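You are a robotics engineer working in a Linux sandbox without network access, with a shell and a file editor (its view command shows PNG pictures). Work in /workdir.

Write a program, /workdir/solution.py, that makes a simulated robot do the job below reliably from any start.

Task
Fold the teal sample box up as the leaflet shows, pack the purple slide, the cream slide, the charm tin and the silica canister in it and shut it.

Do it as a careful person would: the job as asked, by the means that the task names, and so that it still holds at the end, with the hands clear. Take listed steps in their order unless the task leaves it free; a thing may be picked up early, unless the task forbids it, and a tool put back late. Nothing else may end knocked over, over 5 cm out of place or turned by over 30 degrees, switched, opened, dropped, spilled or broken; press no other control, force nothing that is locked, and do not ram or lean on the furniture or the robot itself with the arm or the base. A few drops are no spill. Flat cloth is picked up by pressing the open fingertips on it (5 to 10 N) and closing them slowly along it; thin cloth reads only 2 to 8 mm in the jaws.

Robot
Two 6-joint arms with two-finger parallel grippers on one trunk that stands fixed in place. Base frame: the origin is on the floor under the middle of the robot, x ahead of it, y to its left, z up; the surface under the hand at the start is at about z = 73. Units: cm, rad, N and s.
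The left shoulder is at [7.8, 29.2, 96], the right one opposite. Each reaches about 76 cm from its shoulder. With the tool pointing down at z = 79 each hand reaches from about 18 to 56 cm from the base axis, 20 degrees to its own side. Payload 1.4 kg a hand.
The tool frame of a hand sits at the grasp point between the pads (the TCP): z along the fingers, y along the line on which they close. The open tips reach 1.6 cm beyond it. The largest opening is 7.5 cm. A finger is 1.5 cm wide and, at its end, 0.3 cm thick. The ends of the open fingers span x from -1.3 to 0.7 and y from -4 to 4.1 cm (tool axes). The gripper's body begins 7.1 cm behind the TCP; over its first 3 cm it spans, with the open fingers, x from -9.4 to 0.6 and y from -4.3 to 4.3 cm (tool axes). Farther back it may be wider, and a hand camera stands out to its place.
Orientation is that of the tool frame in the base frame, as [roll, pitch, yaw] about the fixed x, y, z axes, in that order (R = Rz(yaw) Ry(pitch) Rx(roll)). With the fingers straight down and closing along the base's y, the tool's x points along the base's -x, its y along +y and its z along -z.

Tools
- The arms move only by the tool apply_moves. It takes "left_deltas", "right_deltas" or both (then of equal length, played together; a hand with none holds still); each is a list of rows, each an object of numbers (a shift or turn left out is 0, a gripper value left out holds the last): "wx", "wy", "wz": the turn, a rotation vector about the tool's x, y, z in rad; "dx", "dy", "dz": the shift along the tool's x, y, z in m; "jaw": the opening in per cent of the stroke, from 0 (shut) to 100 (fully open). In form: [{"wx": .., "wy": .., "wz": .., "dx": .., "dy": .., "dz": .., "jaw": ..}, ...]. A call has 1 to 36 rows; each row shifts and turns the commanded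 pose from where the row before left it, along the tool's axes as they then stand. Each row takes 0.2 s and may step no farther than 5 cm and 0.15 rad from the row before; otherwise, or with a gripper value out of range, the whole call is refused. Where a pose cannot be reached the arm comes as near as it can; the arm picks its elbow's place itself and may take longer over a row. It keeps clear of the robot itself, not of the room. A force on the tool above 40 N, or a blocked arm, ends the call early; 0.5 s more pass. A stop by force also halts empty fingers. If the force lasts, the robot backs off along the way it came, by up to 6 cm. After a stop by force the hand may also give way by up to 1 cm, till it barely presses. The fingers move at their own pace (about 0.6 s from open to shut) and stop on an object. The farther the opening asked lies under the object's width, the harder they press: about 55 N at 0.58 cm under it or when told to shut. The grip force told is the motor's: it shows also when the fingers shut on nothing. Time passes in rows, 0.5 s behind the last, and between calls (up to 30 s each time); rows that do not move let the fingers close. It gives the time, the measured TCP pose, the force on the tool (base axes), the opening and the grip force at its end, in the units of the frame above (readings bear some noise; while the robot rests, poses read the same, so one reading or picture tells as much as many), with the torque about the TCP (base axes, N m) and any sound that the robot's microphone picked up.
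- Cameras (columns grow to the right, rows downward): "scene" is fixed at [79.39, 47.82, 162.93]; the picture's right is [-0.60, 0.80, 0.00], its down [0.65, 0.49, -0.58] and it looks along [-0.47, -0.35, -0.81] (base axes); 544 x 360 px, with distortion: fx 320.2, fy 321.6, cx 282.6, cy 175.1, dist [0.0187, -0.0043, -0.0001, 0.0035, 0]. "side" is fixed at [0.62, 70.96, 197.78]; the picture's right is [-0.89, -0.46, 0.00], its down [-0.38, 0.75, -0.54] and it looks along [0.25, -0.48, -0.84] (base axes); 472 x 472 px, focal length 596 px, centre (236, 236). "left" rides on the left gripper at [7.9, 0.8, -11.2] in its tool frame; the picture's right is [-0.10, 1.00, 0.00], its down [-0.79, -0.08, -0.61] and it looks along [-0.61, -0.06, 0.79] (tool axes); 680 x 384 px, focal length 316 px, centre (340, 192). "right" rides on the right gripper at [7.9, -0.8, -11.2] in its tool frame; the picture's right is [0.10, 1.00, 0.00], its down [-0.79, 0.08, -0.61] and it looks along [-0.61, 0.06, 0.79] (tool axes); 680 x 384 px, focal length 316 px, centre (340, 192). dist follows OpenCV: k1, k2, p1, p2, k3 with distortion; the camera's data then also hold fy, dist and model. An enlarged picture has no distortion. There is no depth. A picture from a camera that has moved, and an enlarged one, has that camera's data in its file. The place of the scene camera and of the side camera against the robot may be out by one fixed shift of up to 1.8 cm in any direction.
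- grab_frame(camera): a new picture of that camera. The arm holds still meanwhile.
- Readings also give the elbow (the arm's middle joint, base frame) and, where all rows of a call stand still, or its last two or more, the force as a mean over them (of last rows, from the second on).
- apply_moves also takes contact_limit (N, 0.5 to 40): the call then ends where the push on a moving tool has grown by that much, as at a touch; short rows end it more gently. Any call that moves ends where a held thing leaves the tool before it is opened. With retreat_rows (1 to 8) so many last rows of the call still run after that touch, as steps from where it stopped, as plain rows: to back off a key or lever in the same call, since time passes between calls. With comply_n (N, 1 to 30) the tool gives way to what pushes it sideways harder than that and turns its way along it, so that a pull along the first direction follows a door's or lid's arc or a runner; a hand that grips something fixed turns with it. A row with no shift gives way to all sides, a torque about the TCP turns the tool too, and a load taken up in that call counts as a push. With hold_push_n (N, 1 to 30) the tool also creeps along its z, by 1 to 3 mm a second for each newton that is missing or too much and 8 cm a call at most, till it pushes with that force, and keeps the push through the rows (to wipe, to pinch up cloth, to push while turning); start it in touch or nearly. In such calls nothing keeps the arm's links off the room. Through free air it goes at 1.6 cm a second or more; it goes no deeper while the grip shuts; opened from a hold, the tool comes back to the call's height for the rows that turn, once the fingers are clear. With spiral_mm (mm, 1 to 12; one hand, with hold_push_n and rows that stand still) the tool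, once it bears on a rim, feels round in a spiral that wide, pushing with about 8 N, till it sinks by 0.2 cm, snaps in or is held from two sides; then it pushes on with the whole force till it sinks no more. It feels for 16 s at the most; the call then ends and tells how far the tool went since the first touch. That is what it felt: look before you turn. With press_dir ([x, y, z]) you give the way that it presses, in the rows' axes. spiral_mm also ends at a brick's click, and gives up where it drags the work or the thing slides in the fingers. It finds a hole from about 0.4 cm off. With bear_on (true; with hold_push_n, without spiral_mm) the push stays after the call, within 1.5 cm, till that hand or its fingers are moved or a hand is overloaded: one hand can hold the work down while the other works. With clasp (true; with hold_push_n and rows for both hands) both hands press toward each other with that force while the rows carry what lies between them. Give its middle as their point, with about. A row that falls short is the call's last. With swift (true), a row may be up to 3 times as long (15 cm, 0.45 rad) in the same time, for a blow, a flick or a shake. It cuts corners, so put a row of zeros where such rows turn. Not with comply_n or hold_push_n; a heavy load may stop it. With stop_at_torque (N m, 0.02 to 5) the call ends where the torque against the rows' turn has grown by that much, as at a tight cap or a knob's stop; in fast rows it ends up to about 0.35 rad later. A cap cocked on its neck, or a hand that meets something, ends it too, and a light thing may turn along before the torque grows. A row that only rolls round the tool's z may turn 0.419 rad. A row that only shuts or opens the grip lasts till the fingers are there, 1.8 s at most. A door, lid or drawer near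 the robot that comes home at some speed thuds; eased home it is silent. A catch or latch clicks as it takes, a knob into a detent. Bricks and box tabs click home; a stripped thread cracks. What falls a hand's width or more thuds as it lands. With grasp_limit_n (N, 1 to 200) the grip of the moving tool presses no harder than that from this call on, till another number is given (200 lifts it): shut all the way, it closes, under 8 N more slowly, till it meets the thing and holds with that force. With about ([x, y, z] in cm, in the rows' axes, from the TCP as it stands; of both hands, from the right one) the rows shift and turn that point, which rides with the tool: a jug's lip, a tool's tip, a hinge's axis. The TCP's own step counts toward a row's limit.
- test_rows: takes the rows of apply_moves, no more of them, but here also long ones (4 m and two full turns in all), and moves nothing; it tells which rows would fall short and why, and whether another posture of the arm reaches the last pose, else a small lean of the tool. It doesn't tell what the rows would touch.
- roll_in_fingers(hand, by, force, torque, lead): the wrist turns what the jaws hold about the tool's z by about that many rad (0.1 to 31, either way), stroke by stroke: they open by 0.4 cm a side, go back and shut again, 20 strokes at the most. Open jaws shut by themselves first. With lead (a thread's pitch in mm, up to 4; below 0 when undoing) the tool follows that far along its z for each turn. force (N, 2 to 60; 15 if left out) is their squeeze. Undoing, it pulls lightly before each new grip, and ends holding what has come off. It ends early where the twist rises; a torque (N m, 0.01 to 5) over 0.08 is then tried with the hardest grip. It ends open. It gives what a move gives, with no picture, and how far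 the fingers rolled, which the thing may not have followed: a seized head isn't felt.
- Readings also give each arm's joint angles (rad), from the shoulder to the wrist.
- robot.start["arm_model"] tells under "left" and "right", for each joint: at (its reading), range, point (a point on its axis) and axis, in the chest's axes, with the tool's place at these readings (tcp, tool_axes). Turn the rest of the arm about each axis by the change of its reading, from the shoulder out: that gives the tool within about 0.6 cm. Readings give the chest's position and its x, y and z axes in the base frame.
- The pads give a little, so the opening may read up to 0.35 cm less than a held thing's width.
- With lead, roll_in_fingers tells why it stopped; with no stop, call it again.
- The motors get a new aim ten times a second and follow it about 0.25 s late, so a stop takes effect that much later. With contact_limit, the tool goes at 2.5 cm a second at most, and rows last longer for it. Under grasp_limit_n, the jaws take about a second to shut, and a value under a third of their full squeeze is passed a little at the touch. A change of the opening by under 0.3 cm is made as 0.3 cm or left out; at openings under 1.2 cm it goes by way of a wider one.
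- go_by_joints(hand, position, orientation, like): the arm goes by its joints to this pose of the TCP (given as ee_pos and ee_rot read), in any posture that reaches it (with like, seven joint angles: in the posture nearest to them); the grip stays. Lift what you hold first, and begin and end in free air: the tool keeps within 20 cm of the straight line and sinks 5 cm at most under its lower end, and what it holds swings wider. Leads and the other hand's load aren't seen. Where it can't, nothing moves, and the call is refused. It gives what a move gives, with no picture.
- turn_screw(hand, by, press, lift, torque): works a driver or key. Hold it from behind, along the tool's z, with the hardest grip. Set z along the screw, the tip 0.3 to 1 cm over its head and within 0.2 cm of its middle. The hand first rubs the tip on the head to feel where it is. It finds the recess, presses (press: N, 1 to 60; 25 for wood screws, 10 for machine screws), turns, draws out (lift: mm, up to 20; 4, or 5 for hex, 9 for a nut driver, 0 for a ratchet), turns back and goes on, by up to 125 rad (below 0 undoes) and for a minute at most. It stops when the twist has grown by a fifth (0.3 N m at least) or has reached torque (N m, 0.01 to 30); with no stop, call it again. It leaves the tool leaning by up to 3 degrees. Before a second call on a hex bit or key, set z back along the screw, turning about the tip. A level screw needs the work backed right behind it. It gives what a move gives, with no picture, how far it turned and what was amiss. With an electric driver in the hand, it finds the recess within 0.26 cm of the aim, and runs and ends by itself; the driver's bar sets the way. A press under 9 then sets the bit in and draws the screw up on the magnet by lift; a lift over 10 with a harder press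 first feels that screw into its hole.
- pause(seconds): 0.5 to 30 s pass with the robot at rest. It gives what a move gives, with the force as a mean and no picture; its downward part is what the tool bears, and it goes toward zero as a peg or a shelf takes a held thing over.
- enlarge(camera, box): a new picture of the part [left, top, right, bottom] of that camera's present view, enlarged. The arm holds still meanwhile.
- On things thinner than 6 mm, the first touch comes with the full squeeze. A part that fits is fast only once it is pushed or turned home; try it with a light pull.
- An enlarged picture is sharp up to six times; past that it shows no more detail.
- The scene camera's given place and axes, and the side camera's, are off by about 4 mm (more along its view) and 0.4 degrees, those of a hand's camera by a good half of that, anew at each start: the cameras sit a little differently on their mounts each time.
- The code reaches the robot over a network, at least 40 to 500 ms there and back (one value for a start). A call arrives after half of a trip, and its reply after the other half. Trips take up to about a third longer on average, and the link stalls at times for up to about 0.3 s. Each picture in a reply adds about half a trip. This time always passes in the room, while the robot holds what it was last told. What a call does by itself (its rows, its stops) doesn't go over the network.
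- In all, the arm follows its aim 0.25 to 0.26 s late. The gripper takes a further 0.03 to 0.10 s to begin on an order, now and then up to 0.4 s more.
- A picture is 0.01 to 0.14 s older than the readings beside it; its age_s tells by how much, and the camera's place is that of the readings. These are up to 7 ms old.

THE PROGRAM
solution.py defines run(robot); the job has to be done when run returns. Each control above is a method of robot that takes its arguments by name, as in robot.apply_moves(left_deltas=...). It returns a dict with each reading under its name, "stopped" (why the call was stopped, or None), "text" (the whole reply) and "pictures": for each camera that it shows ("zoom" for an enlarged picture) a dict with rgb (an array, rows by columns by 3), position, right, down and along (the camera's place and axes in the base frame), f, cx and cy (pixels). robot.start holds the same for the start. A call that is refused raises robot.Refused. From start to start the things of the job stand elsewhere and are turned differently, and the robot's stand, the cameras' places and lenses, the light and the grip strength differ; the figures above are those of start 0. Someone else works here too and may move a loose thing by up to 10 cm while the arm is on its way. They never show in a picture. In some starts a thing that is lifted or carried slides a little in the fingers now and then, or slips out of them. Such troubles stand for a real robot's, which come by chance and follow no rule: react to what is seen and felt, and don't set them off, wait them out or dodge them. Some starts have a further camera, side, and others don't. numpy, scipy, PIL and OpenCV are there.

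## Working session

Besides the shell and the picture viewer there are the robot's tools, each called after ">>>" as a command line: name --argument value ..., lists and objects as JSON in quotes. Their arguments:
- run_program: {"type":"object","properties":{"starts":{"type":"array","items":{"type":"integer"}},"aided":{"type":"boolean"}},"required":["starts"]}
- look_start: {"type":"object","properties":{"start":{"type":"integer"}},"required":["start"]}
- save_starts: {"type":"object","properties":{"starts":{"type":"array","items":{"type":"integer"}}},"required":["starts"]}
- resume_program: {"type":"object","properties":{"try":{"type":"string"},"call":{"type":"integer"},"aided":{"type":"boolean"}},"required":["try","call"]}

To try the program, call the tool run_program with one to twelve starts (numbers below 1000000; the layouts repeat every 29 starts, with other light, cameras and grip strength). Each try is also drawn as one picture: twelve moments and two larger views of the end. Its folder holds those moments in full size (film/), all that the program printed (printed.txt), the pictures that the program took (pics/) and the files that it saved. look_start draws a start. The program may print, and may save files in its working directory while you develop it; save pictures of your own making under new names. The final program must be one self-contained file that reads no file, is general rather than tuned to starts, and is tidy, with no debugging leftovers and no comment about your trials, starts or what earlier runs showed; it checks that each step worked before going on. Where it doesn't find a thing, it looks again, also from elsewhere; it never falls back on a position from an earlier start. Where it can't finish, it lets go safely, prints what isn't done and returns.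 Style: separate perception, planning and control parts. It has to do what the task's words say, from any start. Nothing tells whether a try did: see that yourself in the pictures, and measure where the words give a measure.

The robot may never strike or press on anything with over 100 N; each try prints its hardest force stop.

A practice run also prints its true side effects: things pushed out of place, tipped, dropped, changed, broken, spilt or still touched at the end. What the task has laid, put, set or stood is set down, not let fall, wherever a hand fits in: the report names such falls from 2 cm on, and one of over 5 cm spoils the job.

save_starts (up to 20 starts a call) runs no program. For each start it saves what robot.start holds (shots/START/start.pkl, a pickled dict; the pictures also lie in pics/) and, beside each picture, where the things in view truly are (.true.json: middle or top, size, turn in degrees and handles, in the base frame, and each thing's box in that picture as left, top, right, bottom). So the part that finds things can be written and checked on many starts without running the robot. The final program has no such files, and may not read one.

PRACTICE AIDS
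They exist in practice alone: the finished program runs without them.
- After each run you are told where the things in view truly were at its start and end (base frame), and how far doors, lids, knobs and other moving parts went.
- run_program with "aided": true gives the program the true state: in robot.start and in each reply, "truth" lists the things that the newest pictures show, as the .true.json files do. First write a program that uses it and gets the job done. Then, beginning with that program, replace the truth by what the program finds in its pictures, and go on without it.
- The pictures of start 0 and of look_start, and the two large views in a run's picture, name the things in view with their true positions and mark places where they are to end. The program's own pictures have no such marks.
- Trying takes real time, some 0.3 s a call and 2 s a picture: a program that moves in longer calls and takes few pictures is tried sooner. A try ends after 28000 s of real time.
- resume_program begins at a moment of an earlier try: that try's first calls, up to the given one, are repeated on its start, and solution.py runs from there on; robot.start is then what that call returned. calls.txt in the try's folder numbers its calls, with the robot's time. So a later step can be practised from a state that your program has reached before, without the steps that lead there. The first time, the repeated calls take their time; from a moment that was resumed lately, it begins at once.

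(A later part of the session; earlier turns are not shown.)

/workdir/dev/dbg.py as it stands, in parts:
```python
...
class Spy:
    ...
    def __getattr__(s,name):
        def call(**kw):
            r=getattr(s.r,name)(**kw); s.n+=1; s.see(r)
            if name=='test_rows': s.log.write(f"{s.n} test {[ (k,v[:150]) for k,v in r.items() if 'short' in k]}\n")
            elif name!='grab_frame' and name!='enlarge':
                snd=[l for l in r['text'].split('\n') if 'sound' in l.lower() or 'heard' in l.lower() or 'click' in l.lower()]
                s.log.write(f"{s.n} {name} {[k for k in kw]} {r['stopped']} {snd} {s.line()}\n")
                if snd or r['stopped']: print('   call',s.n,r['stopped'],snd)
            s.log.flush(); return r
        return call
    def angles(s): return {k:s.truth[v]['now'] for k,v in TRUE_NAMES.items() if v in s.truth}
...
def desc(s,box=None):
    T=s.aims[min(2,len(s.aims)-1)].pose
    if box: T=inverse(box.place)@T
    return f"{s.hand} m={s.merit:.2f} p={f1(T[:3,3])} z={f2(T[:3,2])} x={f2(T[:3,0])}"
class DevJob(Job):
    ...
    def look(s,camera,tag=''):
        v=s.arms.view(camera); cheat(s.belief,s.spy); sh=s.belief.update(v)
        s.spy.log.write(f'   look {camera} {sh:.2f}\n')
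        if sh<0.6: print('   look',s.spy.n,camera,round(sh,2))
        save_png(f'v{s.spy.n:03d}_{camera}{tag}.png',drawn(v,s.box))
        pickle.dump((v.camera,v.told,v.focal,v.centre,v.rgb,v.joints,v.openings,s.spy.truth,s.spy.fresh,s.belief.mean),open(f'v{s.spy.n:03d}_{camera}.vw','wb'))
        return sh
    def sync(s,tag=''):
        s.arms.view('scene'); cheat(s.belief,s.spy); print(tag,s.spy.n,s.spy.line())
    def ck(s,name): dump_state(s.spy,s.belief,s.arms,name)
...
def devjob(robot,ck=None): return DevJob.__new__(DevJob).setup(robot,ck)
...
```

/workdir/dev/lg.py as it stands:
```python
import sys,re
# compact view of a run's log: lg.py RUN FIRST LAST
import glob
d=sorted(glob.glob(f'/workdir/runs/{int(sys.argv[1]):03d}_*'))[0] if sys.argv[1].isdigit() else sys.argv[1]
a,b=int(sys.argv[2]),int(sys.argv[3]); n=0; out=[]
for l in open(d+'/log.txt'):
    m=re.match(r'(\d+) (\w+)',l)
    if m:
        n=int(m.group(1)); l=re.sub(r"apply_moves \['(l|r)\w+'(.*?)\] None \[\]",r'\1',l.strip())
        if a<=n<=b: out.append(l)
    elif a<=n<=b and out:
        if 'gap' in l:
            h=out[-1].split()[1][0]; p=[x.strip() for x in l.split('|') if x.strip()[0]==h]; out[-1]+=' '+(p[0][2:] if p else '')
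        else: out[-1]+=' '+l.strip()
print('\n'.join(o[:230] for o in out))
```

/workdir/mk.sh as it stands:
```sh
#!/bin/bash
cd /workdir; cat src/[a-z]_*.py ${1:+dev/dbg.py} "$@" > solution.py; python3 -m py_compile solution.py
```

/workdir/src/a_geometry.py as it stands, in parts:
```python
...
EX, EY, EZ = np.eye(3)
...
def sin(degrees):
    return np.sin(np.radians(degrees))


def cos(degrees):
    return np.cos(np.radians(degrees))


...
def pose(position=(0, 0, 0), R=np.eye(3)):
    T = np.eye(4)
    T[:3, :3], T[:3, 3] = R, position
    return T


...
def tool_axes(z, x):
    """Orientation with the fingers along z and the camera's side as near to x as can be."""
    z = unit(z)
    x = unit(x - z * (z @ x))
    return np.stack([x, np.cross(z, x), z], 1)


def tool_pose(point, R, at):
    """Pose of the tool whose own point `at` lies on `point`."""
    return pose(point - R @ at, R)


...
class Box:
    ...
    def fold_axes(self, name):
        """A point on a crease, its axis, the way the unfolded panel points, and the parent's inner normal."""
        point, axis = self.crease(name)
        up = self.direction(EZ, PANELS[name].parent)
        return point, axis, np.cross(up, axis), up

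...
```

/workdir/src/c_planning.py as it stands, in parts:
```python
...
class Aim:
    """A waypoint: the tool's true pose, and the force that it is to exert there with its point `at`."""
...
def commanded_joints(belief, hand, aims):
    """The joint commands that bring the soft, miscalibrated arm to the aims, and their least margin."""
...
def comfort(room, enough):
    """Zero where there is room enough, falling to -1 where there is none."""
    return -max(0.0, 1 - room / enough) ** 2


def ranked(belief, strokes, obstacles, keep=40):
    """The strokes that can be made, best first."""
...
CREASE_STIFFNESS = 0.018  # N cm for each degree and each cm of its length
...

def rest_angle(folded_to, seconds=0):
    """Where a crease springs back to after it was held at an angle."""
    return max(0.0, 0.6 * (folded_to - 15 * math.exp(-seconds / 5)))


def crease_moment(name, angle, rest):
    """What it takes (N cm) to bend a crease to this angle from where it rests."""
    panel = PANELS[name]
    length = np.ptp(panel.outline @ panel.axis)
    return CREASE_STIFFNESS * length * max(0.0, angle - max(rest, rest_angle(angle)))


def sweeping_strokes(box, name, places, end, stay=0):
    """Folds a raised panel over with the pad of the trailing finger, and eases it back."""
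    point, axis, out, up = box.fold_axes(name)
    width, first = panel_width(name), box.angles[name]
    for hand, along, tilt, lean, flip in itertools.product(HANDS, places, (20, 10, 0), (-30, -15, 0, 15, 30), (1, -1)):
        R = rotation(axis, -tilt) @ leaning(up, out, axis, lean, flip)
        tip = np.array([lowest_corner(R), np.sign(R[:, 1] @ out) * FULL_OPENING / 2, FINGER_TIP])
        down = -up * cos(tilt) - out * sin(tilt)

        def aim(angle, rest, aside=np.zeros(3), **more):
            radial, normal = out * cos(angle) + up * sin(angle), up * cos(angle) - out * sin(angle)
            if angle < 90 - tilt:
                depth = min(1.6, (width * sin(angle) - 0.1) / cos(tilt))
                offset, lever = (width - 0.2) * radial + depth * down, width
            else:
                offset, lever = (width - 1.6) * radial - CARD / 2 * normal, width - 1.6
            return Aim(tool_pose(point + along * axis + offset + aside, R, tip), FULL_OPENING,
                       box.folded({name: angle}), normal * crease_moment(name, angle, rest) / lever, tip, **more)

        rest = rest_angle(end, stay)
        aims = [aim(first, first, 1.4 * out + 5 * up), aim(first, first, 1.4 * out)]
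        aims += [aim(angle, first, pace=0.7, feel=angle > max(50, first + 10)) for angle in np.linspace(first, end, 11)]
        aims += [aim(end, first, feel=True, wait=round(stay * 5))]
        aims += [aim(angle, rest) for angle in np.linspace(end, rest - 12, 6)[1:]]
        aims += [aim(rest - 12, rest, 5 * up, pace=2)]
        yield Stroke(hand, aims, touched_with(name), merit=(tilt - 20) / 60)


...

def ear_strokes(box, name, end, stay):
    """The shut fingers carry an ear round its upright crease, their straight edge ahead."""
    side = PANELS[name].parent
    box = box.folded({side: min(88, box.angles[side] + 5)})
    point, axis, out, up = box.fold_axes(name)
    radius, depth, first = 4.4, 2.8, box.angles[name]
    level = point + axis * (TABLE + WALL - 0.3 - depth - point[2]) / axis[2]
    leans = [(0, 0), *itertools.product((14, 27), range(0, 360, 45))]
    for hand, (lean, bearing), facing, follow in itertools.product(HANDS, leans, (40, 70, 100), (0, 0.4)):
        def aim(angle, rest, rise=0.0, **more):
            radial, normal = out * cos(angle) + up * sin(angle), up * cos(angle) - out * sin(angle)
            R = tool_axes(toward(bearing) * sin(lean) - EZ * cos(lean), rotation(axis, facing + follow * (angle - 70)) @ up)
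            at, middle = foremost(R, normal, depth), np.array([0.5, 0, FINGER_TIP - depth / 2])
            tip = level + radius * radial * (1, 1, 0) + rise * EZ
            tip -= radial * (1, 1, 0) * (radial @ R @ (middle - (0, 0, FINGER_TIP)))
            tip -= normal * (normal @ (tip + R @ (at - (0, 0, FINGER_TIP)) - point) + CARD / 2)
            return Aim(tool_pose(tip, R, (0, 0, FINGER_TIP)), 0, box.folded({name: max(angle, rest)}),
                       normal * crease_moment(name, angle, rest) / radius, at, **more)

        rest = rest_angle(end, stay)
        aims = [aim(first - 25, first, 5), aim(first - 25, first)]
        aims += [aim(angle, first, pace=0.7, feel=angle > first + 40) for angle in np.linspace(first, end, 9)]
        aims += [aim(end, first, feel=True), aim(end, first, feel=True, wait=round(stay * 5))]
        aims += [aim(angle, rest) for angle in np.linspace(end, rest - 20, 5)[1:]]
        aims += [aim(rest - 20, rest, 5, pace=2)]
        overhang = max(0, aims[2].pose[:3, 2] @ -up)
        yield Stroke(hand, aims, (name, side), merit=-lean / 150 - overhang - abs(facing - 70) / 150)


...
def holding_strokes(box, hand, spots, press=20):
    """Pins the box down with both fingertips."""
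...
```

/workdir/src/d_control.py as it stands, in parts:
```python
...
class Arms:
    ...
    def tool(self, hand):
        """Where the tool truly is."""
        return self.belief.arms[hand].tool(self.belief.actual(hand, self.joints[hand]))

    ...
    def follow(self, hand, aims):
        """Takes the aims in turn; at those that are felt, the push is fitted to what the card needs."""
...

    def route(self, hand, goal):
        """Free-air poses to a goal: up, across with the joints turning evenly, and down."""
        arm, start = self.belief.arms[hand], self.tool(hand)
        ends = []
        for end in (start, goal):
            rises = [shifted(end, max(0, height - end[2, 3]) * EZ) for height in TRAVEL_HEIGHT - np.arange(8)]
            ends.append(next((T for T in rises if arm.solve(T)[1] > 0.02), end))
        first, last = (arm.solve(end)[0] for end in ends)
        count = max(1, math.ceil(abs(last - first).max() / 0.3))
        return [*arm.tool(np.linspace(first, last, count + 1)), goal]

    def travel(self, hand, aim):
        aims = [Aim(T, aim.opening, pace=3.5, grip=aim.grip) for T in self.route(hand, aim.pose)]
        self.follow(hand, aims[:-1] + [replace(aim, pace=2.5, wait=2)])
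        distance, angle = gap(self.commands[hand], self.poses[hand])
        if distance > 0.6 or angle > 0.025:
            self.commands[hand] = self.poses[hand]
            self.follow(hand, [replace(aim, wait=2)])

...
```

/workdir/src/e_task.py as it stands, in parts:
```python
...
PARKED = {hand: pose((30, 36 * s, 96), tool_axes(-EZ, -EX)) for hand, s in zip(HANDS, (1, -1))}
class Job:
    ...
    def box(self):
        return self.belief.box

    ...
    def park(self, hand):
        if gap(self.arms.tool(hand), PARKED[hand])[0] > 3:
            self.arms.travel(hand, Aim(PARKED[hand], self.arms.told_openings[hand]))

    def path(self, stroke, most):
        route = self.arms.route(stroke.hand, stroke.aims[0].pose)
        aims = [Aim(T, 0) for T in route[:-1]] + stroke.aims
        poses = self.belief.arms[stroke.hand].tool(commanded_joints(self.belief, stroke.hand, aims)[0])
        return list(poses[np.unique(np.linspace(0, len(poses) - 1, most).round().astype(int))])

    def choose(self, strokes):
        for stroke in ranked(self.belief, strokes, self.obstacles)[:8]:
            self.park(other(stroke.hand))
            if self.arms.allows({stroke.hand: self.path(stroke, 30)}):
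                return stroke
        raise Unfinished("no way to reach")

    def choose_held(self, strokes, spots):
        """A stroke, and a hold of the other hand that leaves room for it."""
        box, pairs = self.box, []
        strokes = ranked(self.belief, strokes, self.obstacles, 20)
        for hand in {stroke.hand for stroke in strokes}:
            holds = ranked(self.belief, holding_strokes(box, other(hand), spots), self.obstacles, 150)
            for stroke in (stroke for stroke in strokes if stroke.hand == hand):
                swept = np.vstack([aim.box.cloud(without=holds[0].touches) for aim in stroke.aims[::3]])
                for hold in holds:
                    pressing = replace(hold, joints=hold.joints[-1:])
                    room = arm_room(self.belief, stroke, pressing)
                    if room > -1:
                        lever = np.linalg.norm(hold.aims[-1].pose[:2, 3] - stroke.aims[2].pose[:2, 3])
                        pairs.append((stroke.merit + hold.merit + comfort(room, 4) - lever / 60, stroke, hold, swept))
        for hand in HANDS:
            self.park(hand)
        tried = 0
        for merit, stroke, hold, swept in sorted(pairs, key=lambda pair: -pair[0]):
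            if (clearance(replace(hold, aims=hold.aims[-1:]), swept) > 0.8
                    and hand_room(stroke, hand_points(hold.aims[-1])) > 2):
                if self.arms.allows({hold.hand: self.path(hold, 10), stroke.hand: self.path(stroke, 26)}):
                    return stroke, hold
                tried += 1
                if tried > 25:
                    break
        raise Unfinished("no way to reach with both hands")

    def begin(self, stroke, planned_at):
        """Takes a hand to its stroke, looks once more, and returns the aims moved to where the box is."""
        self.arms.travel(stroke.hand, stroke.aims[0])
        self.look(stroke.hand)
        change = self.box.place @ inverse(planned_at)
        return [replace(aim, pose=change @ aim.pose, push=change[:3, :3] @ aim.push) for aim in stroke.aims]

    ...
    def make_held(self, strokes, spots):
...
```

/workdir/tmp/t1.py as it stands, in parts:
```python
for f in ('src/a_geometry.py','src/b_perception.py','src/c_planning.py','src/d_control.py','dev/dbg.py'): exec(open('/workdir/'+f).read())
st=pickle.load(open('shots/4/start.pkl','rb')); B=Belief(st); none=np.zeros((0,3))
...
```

>>> resume_program --try "029_start4" --call 97 --aided true

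```text
start 4: the program crashed; ended at 346 s after 17 calls; force stops 0; side effects: sample box inner is still touched; picture: runs/031_start4/film.png
truly, at the start (base frame, cm): teal sample box middle [41.2, 5.8, 73.1], turned -179.0 degrees; purple slide middle [29.1, 44.7, 75.2], turned -108.0 degrees; teal sample box inside top [41.2, 5.6, 73.3], turned -179.0 degrees; cream slide middle [52.5, 45.4, 75.2], turned 34.0 degrees; charm tin middle [26.9, -25.5, 74.1], turned 13.0 degrees; silica canister middle [43.0, -36.8, 74.5], turned 57.0 degrees; teal sample box inner wall middle [41.0, 22.9, 73.1], turned to -0.0 degrees (shut 90.0, open 0.0); teal sample box right front ear middle [27.5, 15.8, 73.1], turned to -0.0 degrees (shut 90.0, open 0.0); teal sample box wall top middle [41.0, 19.7, 73.1], turned to -0.0 degrees (shut 90.0, open 0.0); teal sample box front wall middle [41.1, 16.4, 73.1], turned to -0.0 degrees (shut 90.0, open 0.0); teal sample box right side middle [27.6, 5.6, 73.1], turned to 0.0 degrees (shut 90.0, open 0.0); teal sample box right back ear middle [27.8, -4.7, 73.1], turned to 0.0 degrees (shut 90.0, open 0.0); teal sample box right lid wing middle [29.1, -15.5, 73.1], turned to 0.0 degrees (shut 90.0, open 0.0); teal sample box left front ear middle [54.7, 16.2, 73.1], turned to -0.0 degrees (shut 90.0, open 0.0); teal sample box back wall middle [41.4, -4.8, 73.1], turned to -0.0 degrees (shut 90.0, open 0.0); teal sample box lid middle [41.5, -14.9, 73.1], turned to -0.0 degrees (shut 90.0, open 0.0)
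truly, at the end (base frame, cm): teal sample box middle [41.0, 5.7, 73.2], turned -178.0 degrees; purple slide middle [29.1, 44.7, 75.2], turned -108.0 degrees; teal sample box inside top [41.0, 5.5, 73.3], turned -178.0 degrees; cream slide middle [52.5, 45.4, 75.2], turned 34.0 degrees; charm tin middle [26.9, -25.5, 74.1], turned 13.0 degrees; silica canister middle [43.0, -36.8, 74.5], turned 57.0 degrees; teal sample box inner wall middle [40.6, 22.8, 73.1], turned to 0.6 degrees (shut 90.0, open 0.0); teal sample box wall top middle [40.6, 19.6, 73.1], turned to -0.5 degrees (shut 90.0, open 0.0); teal sample box front wall middle [40.7, 16.3, 73.1], turned to -0.0 degrees (shut 90.0, open 0.0); teal sample box right front ear middle [32.1, 13.4, 76.8], turned to 76.2 degrees (shut 90.0, open 0.0); teal sample box left front ear middle [52.0, 16.3, 76.0], turned to -0.4 degrees (shut 90.0, open 0.0); teal sample box right side middle [29.6, 5.4, 76.0], turned to 74.3 degrees (shut 90.0, open 0.0); teal sample box left side middle [52.2, 6.0, 76.1], turned to 79.3 degrees (shut 90.0, open 0.0); teal sample box right back ear middle [29.8, -4.9, 76.0], turned to -1.1 degrees (shut 90.0, open 0.0); teal sample box back wall middle [41.3, -4.9, 73.2], turned to 0.0 degrees (shut 90.0, open 0.0); teal sample box left back ear middle [52.5, -4.3, 76.0], turned to -0.4 degrees (shut 90.0, open 0.0)
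truly, parts that move: teal sample box inner wall turns from 90 (shut) to 0 (open) degrees: -0 at the start, -0 to 0.6 on the way, 0.6 at the end; teal sample box right front ear turns from 90 (shut) to 0 (open) degrees: -0 at the start, -1.2 to 146.2 on the way, 76.2 at the end; teal sample box wall top turns from 90 (shut) to 0 (open) degrees: -0 at the start, -0.5 to 0.1 on the way, -0.5 at the end; teal sample box front wall turns from 90 (shut) to 0 (open) degrees: -0 at the start, -0.8 to -0 on the way, -0 at the end; teal sample box right side turns from 90 (shut) to 0 (open) degrees: 0 at the start, 0 to 92.8 on the way, 74.3 at the end; teal sample box right back ear turns from 90 (shut) to 0 (open) degrees: 0 at the start, -1.2 to 0 on the way, -1.1 at the end; teal sample box right lid wing turns from 90 (shut) to 0 (open) degrees: 0 at the start, 0 to 0.1 on the way, 0.1 at the end; teal sample box left front ear turns from 90 (shut) to 0 (open) degrees: -0 at the start, -0.4 to -0 on the way, -0.4 at the end
Traceback (most recent call last):
  File "solution.py", line 1284, in run
    st,ho=j.make_held(ear_strokes(j.box,n,142,6),SPOTS); print(desc(st,j.box),'|',desc(ho,j.box),round(time.time()-t)); j.look(ho.hand); j.sync()
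          ~~~~~~~~~~~^^^^^^^^^^^^^^^^^^^^^^^^^^^^^^^^^^
  File "solution.py", line 1175, in make_held
    self.park(stroke.hand)
    ~~~~~~~~~^^^^^^^^^^^^^
  File "solution.py", line 1114, in park
    self.arms.travel(hand, Aim(PARKED[hand], self.arms.told_openings[hand]))
    ~~~~~~~~~~~~~~~~^^^^^^^^^^^^^^^^^^^^^^^^^^^^^^^^^^^^^^^^^^^^^^^^^^^^^^^^
  File "solution.py", line 1073, in travel
    self.follow(hand, aims[:-1] + [replace(aim, pace=2.5, wait=2)])
    ~~~~~~~~~~~^^^^^^^^^^^^^^^^^^^^^^^^^^^^^^^^^^^^^^^^^^^^^^^^^^^^
  File "solution.py", line 1030, in follow
    self.pass_through(hand, batch)
    ~~~~~~~~~~~~~~~~~^^^^^^^^^^^^^
  File "solution.py", line 1042, in pass_through
    self.play(hand, path, grip)
    ~~~~~~~~~^^^^^^^^^^^^^^^^^^
  File "solution.py", line 1058, in play
    raise Stopped(self.reading["stopped"] or "out of reach")
<run_path>.Stopped: out of reach
```

```bash
cd /workdir && python dev/lg.py 31 98 200 | cut -c1-200; tail -3 runs/031*/calls.txt | cut -c1-600
```

```text
98 r [41.0 5.7 -178.0] s+=81 s-=79? fe+=-1 be+=-1 gap 0.3 0d F[1.7 0.2 0.7] w6.0
99 test []
100 l [41.0 5.7 -178.0] s+=81 s-=79 fe+=-1 be+=-1? gap 0.4 1d F[0.4 0.0 0.9] w6.0 look left 0.91
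102 l [41.0 5.7 -178.0] s+=81 s-=79 fe+=-1 be+=-1? gap 5.7 10d F[-0.9 -0.5 19.1] w5.98
103 r [41.0 5.7 -178.0] s+=81 s-=79 fe+=-1 be+=-1 gap 0.4 1d F[0.4 2.1 0.7] w0.0 look right 1.00
105 r [41.0 5.7 -178.0] s+=93 s-=79 fe+=38 be+=-1 gap 0.8 1d F[-5.3 -8.5 -0.1] w0.0 feel push 0.7 lag 0.37 give 0.68
106 r [41.0 5.7 -178.0] front=-1 inner=1 s+=93 s-=79 fe+=56 be+=-1 gap 1.4 2d F[-0.3 3.8 0.1] w0.0 feel push 1.2 lag 0.55 give 0.68
107 r [41.0 5.7 -178.0] front=-1 inner=1 s+=91 s-=79 fe+=80 be+=-1 gap 1.6 3d F[0.9 4.7 0.9] w0.0 feel push 1.9 lag 0.15 give 0.72
108 r [41.0 5.7 -178.0] front=-1 inner=1 s+=92 s-=79 fe+=113 be+=-1 gap 1.4 3d F[0.8 2.6 0.2] w0.0 feel push 2.3 lag -0.34 give 0.76
109 r [41.0 5.7 -178.0] inner=1 s+=90 s-=79 fe+=132 be+=-1 gap 1.3 3d F[1.1 4.4 0.2] w0.0 feel push 2.1 lag -0.39 give 0.77
110 r [41.0 5.7 -178.0] inner=1 s+=81 s-=79 fe+=146 be+=-1 gap 0.9 2d F[2.3 3.3 1.4] w0.0 feel push 1.9 lag -0.69 give 0.75
111 r [41.0 5.7 -178.0] inner=1 s+=76 s-=79 fe+=140 be+=-1 gap 0.4 1d F[2.4 4.6 -0.3] w0.0 feel push 1.3 lag -0.58 give 0.75
112 r [41.0 5.7 -178.0] inner=1 s+=76 s-=79 fe+=136 be+=-1 gap 0.3 0d F[-0.4 -0.2 -0.1] w0.0 feel push 0.7 lag -0.36 give 0.75
113 r [41.0 5.7 -178.0] inner=1 s+=74 s-=79 fe+=76 be+=-1 gap 0.4 1d F[1.7 3.7 -1.3] w0.0
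114 r [41.0 5.7 -178.0] inner=1 s+=74 s-=79 fe+=76 be+=-1 gap 52.2 114d F[-2.1 -5.4 -1.6] w0.0
112 341.9 s apply_moves
113 344.6 s apply_moves
114 345.6 s apply_moves
```

```bash
cd /workdir && cat > dev/y1.py <<'E'
SPOTS=[(x,y) for x in(-4,0,4) for y in(-17,-11,-5,5,11,17)]
def run(robot):
    j=devjob(robot,'/workdir/runs/029_start4/ck_sides.pkl'); box=j.box
    hold=ranked(j.belief,holding_strokes(box,'right',[(0,17)]),j.obstacles,150)
    hold=max(hold,key=lambda s:s.merit+s.aims[0].pose[1,2]-s.aims[0].pose[1,0]*.3)
    j.park('left'); j.arms.follow('right',j.begin(hold,box.place)); 
    h='left'; point,axis,out,up=box.fold_axes('side+')
    def aim(angle,sgn,rise=0,**m):
        R=tool_axes(-EZ,EY); n=up*cos(angle)-out*sin(angle)
        p=point+(out*cos(angle)+up*sin(angle))*4.8-n*sgn*0.5+rise*EZ+EY*3
        return Aim(tool_pose(p,R,(0,0,1.6)),0,**m)
    j.arms.travel(h,aim(105,-1,5)); j.look(h); j.arms.follow(h,[aim(105,-1)])
    for a,w in((76,0),(70,0),(70,25),(60,0),(60,25),(45,0)):
        j.arms.follow(h,[aim(a,-1,wait=w+1,pace=.6)]); x=j.spy.angles()['side+']
        j.arms.follow(h,[aim(100,-1,wait=3,pace=.6)]); print(a,w,x,'->',j.spy.angles()['side+'])
    j.arms.follow(h,[aim(100,-1,5),aim(30,1,6),aim(30,1)])
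    for a,w in((80,0),(90,0),(90,25),(105,0),(105,25),(120,0),(120,25)):
        j.arms.follow(h,[aim(a,1,wait=w+1,pace=.6)]); x=j.spy.angles()['side+']
        j.arms.follow(h,[aim(35,1,wait=3,pace=.6)]); print(a,w,x,'->',j.spy.angles()['side+'])
E
./mk.sh dev/y1.py
```

```text
(no output)
```

>>> resume_program --try "029_start4" --call 97 --aided true

```text
start 4: the program ran to its end; ended at 415 s after 34 calls; force stops 0; side effects: sample box lid is still touched; picture: runs/032_start4/film.png
truly, at the start (base frame, cm): teal sample box middle [41.2, 5.8, 73.1], turned -179.0 degrees; purple slide middle [29.1, 44.7, 75.2], turned -108.0 degrees; teal sample box inside top [41.2, 5.6, 73.3], turned -179.0 degrees; cream slide middle [52.5, 45.4, 75.2], turned 34.0 degrees; charm tin middle [26.9, -25.5, 74.1], turned 13.0 degrees; silica canister middle [43.0, -36.8, 74.5], turned 57.0 degrees; teal sample box inner wall middle [41.0, 22.9, 73.1], turned to -0.0 degrees (shut 90.0, open 0.0); teal sample box right front ear middle [27.5, 15.8, 73.1], turned to -0.0 degrees (shut 90.0, open 0.0); teal sample box wall top middle [41.0, 19.7, 73.1], turned to -0.0 degrees (shut 90.0, open 0.0); teal sample box front wall middle [41.1, 16.4, 73.1], turned to -0.0 degrees (shut 90.0, open 0.0); teal sample box right side middle [27.6, 5.6, 73.1], turned to 0.0 degrees (shut 90.0, open 0.0); teal sample box right back ear middle [27.8, -4.7, 73.1], turned to 0.0 degrees (shut 90.0, open 0.0); teal sample box right lid wing middle [29.1, -15.5, 73.1], turned to 0.0 degrees (shut 90.0, open 0.0); teal sample box left front ear middle [54.7, 16.2, 73.1], turned to -0.0 degrees (shut 90.0, open 0.0); teal sample box back wall middle [41.4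, -4.8, 73.1], turned to -0.0 degrees (shut 90.0, open 0.0); teal sample box lid middle [41.5, -14.9, 73.1], turned to -0.0 degrees (shut 90.0, open 0.0)
truly, at the end (base frame, cm): teal sample box middle [41.1, 5.7, 73.2], turned -178.0 degrees; purple slide middle [29.1, 44.7, 75.2], turned -108.0 degrees; teal sample box inside top [41.1, 5.5, 73.3], turned -178.0 degrees; cream slide middle [52.5, 45.4, 75.2], turned 34.0 degrees; charm tin middle [26.9, -25.5, 74.1], turned 13.0 degrees; silica canister middle [43.0, -36.8, 74.5], turned 57.0 degrees; teal sample box lid middle [41.6, -15.0, 73.1], turned to 0.1 degrees (shut 90.0, open 0.0); teal sample box right side middle [30.0, 5.4, 76.1], turned to 81.2 degrees (shut 90.0, open 0.0); teal sample box back wall middle [41.4, -4.9, 73.1], turned to -0.1 degrees (shut 90.0, open 0.0); teal sample box right front ear middle [29.6, 15.6, 76.1], turned to -1.1 degrees (shut 90.0, open 0.0); teal sample box right lid wing middle [29.2, -15.7, 73.2], turned to 0.2 degrees (shut 90.0, open 0.0); teal sample box lid flap middle [41.9, -24.7, 73.1], turned to 0.0 degrees (shut 90.0, open 0.0); teal sample box right back ear middle [30.2, -4.9, 76.1], turned to -1.0 degrees (shut 90.0, open 0.0); teal sample box left lid wing middle [54.1, -15.0, 73.2], turned to 0.2 degrees (shut 90.0, open 0.0); teal sample box left back ear middle [52.6, -4.3, 76.0], turned to -0.3 degrees (shut 90.0, open 0.0); teal sample box front wall middle [40.8, 16.3, 73.2], turned to 0.0 degrees (shut 90.0, open 0.0)
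truly, parts that move: teal sample box inner wall turns from 90 (shut) to 0 (open) degrees: -0 at the start, -0 to -0 on the way, -0 at the end; teal sample box right front ear turns from 90 (shut) to 0 (open) degrees: -0 at the start, -1.2 to -0 on the way, -1.1 at the end; teal sample box wall top turns from 90 (shut) to 0 (open) degrees: -0 at the start, -0 to -0 on the way, -0 at the end; teal sample box front wall turns from 90 (shut) to 0 (open) degrees: -0 at the start, -0 to -0 on the way, 0 at the end; teal sample box right side turns from 90 (shut) to 0 (open) degrees: 0 at the start, 0 to 106.2 on the way, 81.2 at the end; teal sample box right back ear turns from 90 (shut) to 0 (open) degrees: 0 at the start, -1.2 to 0 on the way, -1 at the end; teal sample box right lid wing turns from 90 (shut) to 0 (open) degrees: 0 at the start, 0 to 0.2 on the way, 0.2 at the end; teal sample box left front ear turns from 90 (shut) to 0 (open) degrees: -0 at the start, -0 to -0 on the way, -0 at the end
76 0 77.6 -> 77.6
70 0 72.0 -> 72.0
70 25 71.7 -> 71.7
60 0 63.4 -> 65.1
60 25 63.0 -> 65.1
45 0 52.1 -> 65.1
80 0 79.7 -> 79.7
90 0 86.7 -> 81.2
90 25 86.6 -> 81.2
105 0 96.8 -> 81.2
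105 25 97.1 -> 81.2
120 0 105.7 -> 81.2
120 25 106.2 -> 81.2
```

```bash
cd /workdir
python - <<'E'
s=open('src/c_planning.py').read()
a=s.index('def rest_angle'); b=s.index('def crease_moment')
s=s[:a]+'''def rest_angle(folded_to):
    """Where a crease comes to rest when it is eased back from this angle."""
    return max(0.0, 0.67 * (folded_to - 15))


'''+s[b:]
s=s.replace("return CREASE_STIFFNESS * length * max(0.0, angle - max(rest, rest_angle(angle)))","return CREASE_STIFFNESS * length * max(0.0, angle - max(rest, rest_angle(angle)) + 10 * (angle > rest))")
s=s.replace("def sweeping_strokes(box, name, places, end, stay=0):","def sweeping_strokes(box, name, places, end):").replace("rest_angle(end, stay)","rest_angle(end)").replace("wait=round(stay * 5)","wait=4").replace("def ear_strokes(box, name, end, stay):","def ear_strokes(box, name, end):")
open('src/c_planning.py','w').write(s)
s=open('src/d_control.py').read()
s=s.replace('''    def route(self, hand, goal):
        """Free-air poses to a goal: up, across with the joints turning evenly, and down."""
        arm, start = self.belief.arms[hand], self.tool(hand)
        ends = []
''','''    def route(self, hand, start, goal):
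        """Free-air poses to a goal: up, across with the joints turning evenly, and down."""
        arm, ends = self.belief.arms[hand], []
''').replace("self.route(hand, aim.pose)","self.route(hand, self.tool(hand), aim.pose)")
open('src/d_control.py','w').write(s)
s=open('src/e_task.py').read()
a=s.index('    def path('); b=s.index('    def choose(')
s=s[:a]+'''    def path(self, stroke, most, back=True):
        """The poses of a stroke, with the way there and back, thinned out."""
        hand = stroke.hand
        there = self.arms.route(hand, self.arms.tool(hand), stroke.aims[0].pose)[:-1]
        home = self.arms.route(hand, stroke.aims[-1].pose, PARKED[hand]) if back else []
        aims = [Aim(T, 0) for T in there] + stroke.aims + [Aim(T, 0) for T in home]
        poses = self.belief.arms[hand].tool(commanded_joints(self.belief, hand, aims)[0])
        return list(poses[np.unique(np.linspace(0, len(poses) - 1, most).round().astype(int))])

'''+s[b:]
s=s.replace("self.path(hold, 10), stroke.hand: self.path(stroke, 26)","self.path(hold, 8, False), stroke.hand: self.path(stroke, 28)")
s=s.replace("pairs.append((stroke.merit + hold.merit + comfort(room, 4) - lever / 60, stroke, hold, swept))","pairs.append((stroke.merit + hold.merit + comfort(room, 7) - lever / 100, stroke, hold, swept))")
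open('src/e_task.py','w').write(s)
s=open('dev/dbg.py').read()
s=s.replace("if snd or r['stopped']: print('   call',s.n,r['stopped'],snd)","if snd or r['stopped']: print('   call',s.n,r['stopped'],snd)\n                if 'out of reach' in r['text']: print('   call',s.n,[l[:400] for l in r['text'].split('\\n') if 'out of reach' in l])")
open('dev/dbg.py','w').write(s)
E
cat > dev/y1.py <<'E'
SPOTS=[(x,y) for x in(-4,0,4) for y in(-17,-11,-5,5,11,17)]
def run(robot):
    j=devjob(robot,'/workdir/runs/029_start4/ck_sides.pkl')
    for n in('front ear+','front ear-','back ear+','back ear-'):
        t=time.time()
        st,ho=j.make_held(ear_strokes(j.box,n,142),SPOTS); print(desc(st,j.box),'|',desc(ho,j.box),round(time.time()-t)); j.look(ho.hand); j.sync()
    j.ck('ears')
E
./mk.sh dev/y1.py
```

```text
(no output)
```

>>> resume_program --try "029_start4" --call 97 --aided true

```text
start 4: the program ran to its end; ended at 490 s after 82 calls; force stops 0; side effects: none; picture: runs/033_start4/film.png
truly, at the start (base frame, cm): teal sample box middle [41.2, 5.8, 73.1], turned -179.0 degrees; purple slide middle [29.1, 44.7, 75.2], turned -108.0 degrees; teal sample box inside top [41.2, 5.6, 73.3], turned -179.0 degrees; cream slide middle [52.5, 45.4, 75.2], turned 34.0 degrees; charm tin middle [26.9, -25.5, 74.1], turned 13.0 degrees; silica canister middle [43.0, -36.8, 74.5], turned 57.0 degrees; teal sample box inner wall middle [41.0, 22.9, 73.1], turned to -0.0 degrees (shut 90.0, open 0.0); teal sample box right front ear middle [27.5, 15.8, 73.1], turned to -0.0 degrees (shut 90.0, open 0.0); teal sample box wall top middle [41.0, 19.7, 73.1], turned to -0.0 degrees (shut 90.0, open 0.0); teal sample box front wall middle [41.1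, 16.4, 73.1], turned to -0.0 degrees (shut 90.0, open 0.0); teal sample box right side middle [27.6, 5.6, 73.1], turned to 0.0 degrees (shut 90.0, open 0.0); teal sample box right back ear middle [27.8, -4.7, 73.1], turned to 0.0 degrees (shut 90.0, open 0.0); teal sample box right lid wing middle [29.1, -15.5, 73.1], turned to 0.0 degrees (shut 90.0, open 0.0); teal sample box left front ear middle [54.7, 16.2, 73.1], turned to -0.0 degrees (shut 90.0, open 0.0); teal sample box back wall middle [41.4, -4.8, 73.1], turned to -0.0 degrees (shut 90.0, open 0.0); teal sample box lid middle [41.5, -14.9, 73.1], turned to -0.0 degrees (shut 90.0, open 0.0)
truly, at the end (base frame, cm): teal sample box middle [42.5, 5.4, 73.2], turned -176.0 degrees; purple slide middle [29.1, 44.7, 75.2], turned -108.0 degrees; teal sample box inside top [42.5, 5.2, 73.3], turned -176.0 degrees; cream slide middle [52.5, 45.4, 75.2], turned 34.0 degrees; charm tin middle [26.9, -25.5, 74.1], turned 13.0 degrees; silica canister middle [43.0, -36.8, 74.5], turned 57.0 degrees; teal sample box left front ear middle [53.0, 16.5, 76.0], turned to -1.1 degrees (shut 90.0, open 0.0); teal sample box front wall middle [41.7, 16.0, 73.1], turned to 0.0 degrees (shut 90.0, open 0.0); teal sample box wall top middle [41.5, 19.3, 73.2], turned to 1.0 degrees (shut 90.0, open 0.0); teal sample box inner wall middle [41.2, 22.5, 73.2], turned to 0.5 degrees (shut 90.0, open 0.0); teal sample box left side middle [53.7, 6.2, 76.1], turned to 79.4 degrees (shut 90.0, open 0.0); teal sample box right front ear middle [30.0, 14.7, 75.9], turned to 1.0 degrees (shut 90.0, open 0.0); teal sample box right side middle [30.7, 4.5, 75.9], turned to 66.1 degrees (shut 90.0, open 0.0); teal sample box left back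 ear middle [54.2, -4.0, 76.1], turned to 4.0 degrees (shut 90.0, open 0.0); teal sample box right back ear middle [33.9, -2.9, 77.0], turned to 83.5 degrees (shut 90.0, open 0.0); teal sample box back wall middle [43.3, -5.2, 73.2], turned to -0.1 degrees (shut 90.0, open 0.0)
truly, parts that move: teal sample box inner wall turns from 90 (shut) to 0 (open) degrees: -0 at the start, -0 to 1.1 on the way, 0.5 at the end; teal sample box right front ear turns from 90 (shut) to 0 (open) degrees: -0 at the start, -1.2 to 15.4 on the way, 1 at the end; teal sample box wall top turns from 90 (shut) to 0 (open) degrees: -0 at the start, -0.3 to 1.7 on the way, 1 at the end; teal sample box front wall turns from 90 (shut) to 0 (open) degrees: -0 at the start, -3.7 to 1.5 on the way, 0 at the end; teal sample box right side turns from 90 (shut) to 0 (open) degrees: 0 at the start, 0 to 110 on the way, 66.1 at the end; teal sample box right back ear turns from 90 (shut) to 0 (open) degrees: 0 at the start, -1.2 to 157.6 on the way, 83.5 at the end; teal sample box right lid wing turns from 90 (shut) to 0 (open) degrees: 0 at the start, 0 to 0.2 on the way, 0.2 at the end; teal sample box left front ear turns from 90 (shut) to 0 (open) degrees: -0 at the start, -9.9 to 13.4 on the way, -1.1 at the end
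right m=-0.22 p=[12.6 -12.0 4.1] z=[-0.02 -0.45 -0.89] x=[-0.39 0.82 -0.41] | left m=-0.02 p=[-3.6 -16.4 2.1] z=[0.14 0.22 -0.97] x=[0.51 0.82 0.26] 22
 117 [42.3 5.1 -174.0] front=-1 inner=1 s+=81 s-=79 fe+=1 be+=-1?
left m=-0.34 p=[-13.0 -12.2 4.1] z=[-0.15 0.19 -0.97] x=[0.36 0.93 0.12] | right m=0.00 p=[4.3 4.3 2.1] z=[0.10 -0.24 -0.97] x=[0.39 -0.88 0.26] 20
 137 [42.3 5.1 -174.0] top=1 inner=1? s+=81 s-=79 fe+=1 fe-=1? be+=-1
left m=-0.09 p=[12.3 12.1 4.3] z=[-0.15 0.19 -0.97] x=[-0.37 -0.92 -0.12] | right m=0.00 p=[0.1 16.8 2.2] z=[0.20 -0.46 -0.87] x=[0.35 -0.79 0.50] 22
 157 [42.6 5.3 -175.0] top=1? s+=66 s-=79 fe+=1? fe-=1? be+=84
right m=-0.62 p=[-13.5 12.3 3.9] z=[-0.35 -0.29 -0.89] x=[0.38 -0.91 0.15] | left m=-0.00 p=[-4.0 -10.7 2.2] z=[0.05 0.50 -0.87] x=[0.08 0.86 0.50] 20
 179 [42.5 5.4 -176.0] top=1 s+=66 s-=79 fe+=1 fe-=-1 be+=84 be-=4
CK ears call 179
```

```bash
cd /workdir && python dev/lg.py 33 102 175 | grep -v "test\|look" | sed 's/ w0.0//; s/front=[-0-9?]* //; s/top=[-0-9?]* //; s/inner=[-0-9?]* //' | cut -c1-170
```

```text
102 l [41.0 5.7 -178.0] s+=81 s-=79 fe+=-1 be+=-1? gap 5.4 7d F[0.4 -0.3 18.5] w5.98
105 r [41.0 5.7 -178.0] t1 back=1 s+=105 s-=79 fe+=14 be+=-1 gap 1.5 2d F[-3.0 -0.7 0.2] feel push 0.8 lag 0.86 give 0.65
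106 r [41.3 5.6 -178.0] t1 back=1 s+=107 s-=79 fe+=15 be+=-1 gap 3.0 5d F[-1.3 5.8 0.6] feel push 1.9 lag 1.50 give 0.61
107 r [42.0 5.2 -175.0] t1 back=1 s+=108 s-=79 fe+=15 be+=-1 gap 3.6 6d F[-4.6 3.5 1.8] feel push 3.7 lag 0.50 give 0.67
108 r [42.2 5.1 -175.0] t1 back=1 s+=110 s-=79 fe+=11 be+=-1 gap 3.1 5d F[-5.0 -1.4 3.0] feel push 4.4 lag -1.10 give 0.75
109 r [42.3 5.1 -175.0] s+=109 s-=79 fe+=6 be+=-1 gap 2.2 4d F[-0.3 3.5 0.0] feel push 3.5 lag -2.00 give 0.81
110 r [42.3 5.1 -174.0] s+=108 s-=79 fe+=3 be+=-1 gap 1.9 3d F[-1.1 2.7 -0.1] feel push 1.9 lag -1.92 give 0.82
111 r [42.4 5.1 -174.0] s+=108 s-=79 fe+=3 be+=-1 gap 2.6 5d F[-7.1 -3.2 1.3] feel push 0.3 lag -1.98 give 0.82
112 r [42.4 5.1 -174.0] s+=108 s-=79 fe+=3 be+=-1 gap 2.0 3d F[-2.1 1.6 -0.2] feel push 1.3 lag -1.92 give 0.82
113 r [42.3 5.1 -174.0] s+=83 s-=79 fe+=1 be+=-1 gap 0.7 2d F[0.2 0.9 -0.3]
114 r [42.3 5.1 -174.0] s+=81 s-=79 fe+=1 be+=-1? gap 0.1 0d F[2.4 -0.6 1.0]
118 l [42.3 5.1 -174.0] s+=81 s-=79? fe+=1 be+=-1 gap 0.1 0d F[2.8 -0.4 1.0] w6.0
122 r [42.3 5.1 -174.0] s+=81 s-=79 fe+=1 be+=-1 gap 7.9 12d F[-3.5 -1.6 20.3] w5.95
125 l [42.3 5.1 -174.0] s+=81 s-=102 fe+=1 fe-=13 be+=-1 gap 2.3 4d F[5.0 2.8 -0.8] feel push 0.8 lag 1.62 give 0.56
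126 l [42.3 5.1 -174.0] t1 back=1 s+=81 s-=108 fe+=1 fe-=13 be+=-1 gap 3.6 7d F[6.1 3.5 -0.2] feel push 3.0 lag 1.42 give 0.63
127 l [42.3 5.1 -174.0] t1 back=1 s+=81 s-=110 fe+=1 fe-=13 be+=-1 gap 3.2 6d F[4.0 4.3 0.3] feel push 4.7 lag -0.27 give 0.60
128 l [42.3 5.1 -174.0] s+=81 s-=112 fe+=1 fe-=-1 be+=-1 gap 1.3 3d F[-2.2 1.5 1.0] feel push 4.5 lag -1.96 give 0.60
129 l [42.3 5.1 -174.0] s+=81 s-=108 fe+=1 fe-=-1 be+=-1 gap 1.2 2d F[-4.6 3.0 2.9] feel push 2.4 lag -1.81 give 0.67
130 l [42.3 5.1 -174.0] s+=81 s-=110 fe+=1 fe-=-1 be+=-1 gap 1.3 2d F[-4.6 2.9 3.0] feel push 0.6 lag -1.13 give 0.77
131 l [42.3 5.1 -174.0] s+=81 s-=110 fe+=1 fe-=-1 be+=-1 gap 1.1 2d F[-0.3 2.2 1.8] feel push 1.0 lag -1.14 give 0.76
132 l [42.3 5.1 -174.0] s+=81 s-=110 fe+=1 fe-=-1 be+=-1 gap 1.3 2d F[0.7 1.0 1.5] feel push 0.7 lag -1.15 give 0.77
133 l [42.3 5.1 -174.0] s+=81 s-=80 fe+=1 fe-=1 be+=-1 gap 0.6 1d F[-1.3 0.9 -2.7]
134 l [42.3 5.1 -174.0] s+=81 s-=79 fe+=1 fe-=1? be+=-1 gap 0.4 0d F[1.8 -0.1 0.4]
138 r [42.3 5.1 -174.0] s+=81 s-=79? fe+=1 fe-=1 be+=-1 gap 0.1 0d F[2.0 -0.1 0.2] w5.98
142 r [42.3 5.1 -174.0] s+=81 s-=79 fe+=1? fe-=1? be+=-1 gap 7.7 11d F[1.4 0.1 19.2] w5.95
145 l [42.3 5.1 -174.0] back=-1 s+=95 s-=79 fe+=1 fe-=1? be+=27 gap 1.5 2d F[-0.9 -3.0 1.0] feel push 0.8 lag 0.97 give 0.62
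146 l [42.3 5.1 -174.0] t1 back=-4 lid=3 s+=97 s-=79 fe+=1 fe-=1? be+=39 gap 2.8 5d F[-1.0 -5.5 0.7] feel push 2.1 lag 1.35 give 0.65
147 l [42.3 5.1 -174.0] t2 back=-6 lid=4 s+=98 s-=79 fe+=1 fe-=1? be+=43 gap 4.5 9d F[-1.7 -6.5 2.4] feel push 3.6 lag 1.67 give 0.74
148 l [42.6 5.3 -175.0] s+=92 s-=79 fe+=1 fe-=1? be+=108 gap 4.2 9d F[0.8 -5.2 1.3] feel push 5.3 lag -0.11 give 0.80
149 l [42.6 5.3 -175.0] s+=70 s-=79? fe+=1 fe-=1? be+=158 gap 0.9 2d F[1.8 -1.5 -0.9] feel push 5.4 lag -3.17 give 0.83
150 l [42.6 5.3 -175.0] s+=66 s-=79? fe+=1 fe-=1? be+=152 gap 0.3 0d F[-1.9 1.0 0.8] feel push 2.9 lag -1.91 give 0.80
151 l [42.6 5.3 -175.0] s+=66 s-=79? fe+=1 fe-=1? be+=142 gap 0.4 0d F[-0.3 0.0 -0.9] feel push 1.2 lag -0.98 give 0.80
152 l [42.6 5.3 -175.0] s+=66 s-=79? fe+=1 fe-=1? be+=134 gap 0.3 0d F[0.7 -1.0 -0.6] feel push 0.6 lag -0.44 give 0.80
153 l [42.6 5.3 -175.0] s+=66 s-=79 fe+=1 fe-=1? be+=84 gap 0.6 1d F[2.7 -2.4 -1.1]
154 l [42.6 5.3 -175.0] s+=66 s-=79 fe+=1? fe-=1? be+=84 gap 0.3 1d F[1.7 -0.0 0.1]
158 r [42.6 5.3 -175.0] s+=66 s-=79? fe+=1 fe-=1 be+=84 gap 0.2 0d F[1.9 -0.1 0.6] w5.98
162 l [42.6 5.3 -175.0] s+=66 s-=79 fe+=1 fe-=1 be+=84 gap 7.8 15d F[-3.8 1.6 19.8] w5.94
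163 r [42.6 5.3 -175.0] s+=66 s-=79 fe+=1 fe-=1 be+=84? gap 0.7 0d F[-2.0 -0.8 0.6]
166 r [42.6 5.3 -175.0] t1 back=-4 lid=3 s+=66? s-=108 fe+=1 be+=84? be-=17 gap 1.9 4d F[4.2 -1.3 -0.2] feel push 0.8 lag 1.20 give 0.59
167 r [42.6 5.3 -175.0] t2 back=-5 lid=3 s+=66? s-=115 fe+=1 fe-=-9 be+=84? be-=14 gap 2.8 5d F[3.6 -3.2 1.4] feel push 2.4 lag 0.80 give 0.70
168 r [42.5 5.4 -176.0] t1 back=-4 lid=2 s+=66? s-=115 fe+=1 fe-=-10 be+=84? be-=11 gap 3.0 6d F[-0.1 -4.5 2.4] feel push 3.3 lag 0.27 give 0.64
169 r [42.5 5.4 -176.0] t1 back=-2 lid=1 s+=66? s-=114 fe+=1 fe-=-8 be+=84? be-=4 gap 2.5 4d F[2.5 -4.2 1.0] feel push 3.8 lag -0.47 give 0.58
170 r [42.5 5.4 -176.0] back=-1 lid=1? s+=66? s-=108 fe+=1 fe-=-1 be+=84 be-=4 gap 0.9 2d F[-2.4 -2.4 1.7] feel push 3.3 lag -2.01 give 0.55
171 r [42.5 5.4 -176.0] lid=1? s+=66 s-=107 fe+=1 fe-=-1 be+=84? be-=4 gap 1.7 3d F[-0.5 -1.7 2.5] feel push 0.9 lag -1.56 give 0.59
172 r [42.5 5.4 -176.0] lid=1? s+=66 s-=107 fe+=1 fe-=-1 be+=84? be-=4 gap 1.8 3d F[-0.1 -0.7 2.0] feel push 0.8 lag -1.57 give 0.59
173 r [42.5 5.4 -176.0] lid=1? s+=66 s-=107 fe+=1 fe-=-1 be+=84? be-=4 gap 1.7 3d F[-1.4 -1.6 2.6] feel push 0.9 lag -1.56 give 0.59
174 r [42.5 5.4 -176.0] s+=66? s-=80 fe+=1 fe-=-1 be+=84? be-=4 gap 1.0 1d F[-0.2 -0.1 -2.2]
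175 r [42.5 5.4 -176.0] s+=66 s-=79 fe+=1 fe-=-1 be+=84 be-=4 gap 0.7 0d F[1.5 -0.2 0.6]
```

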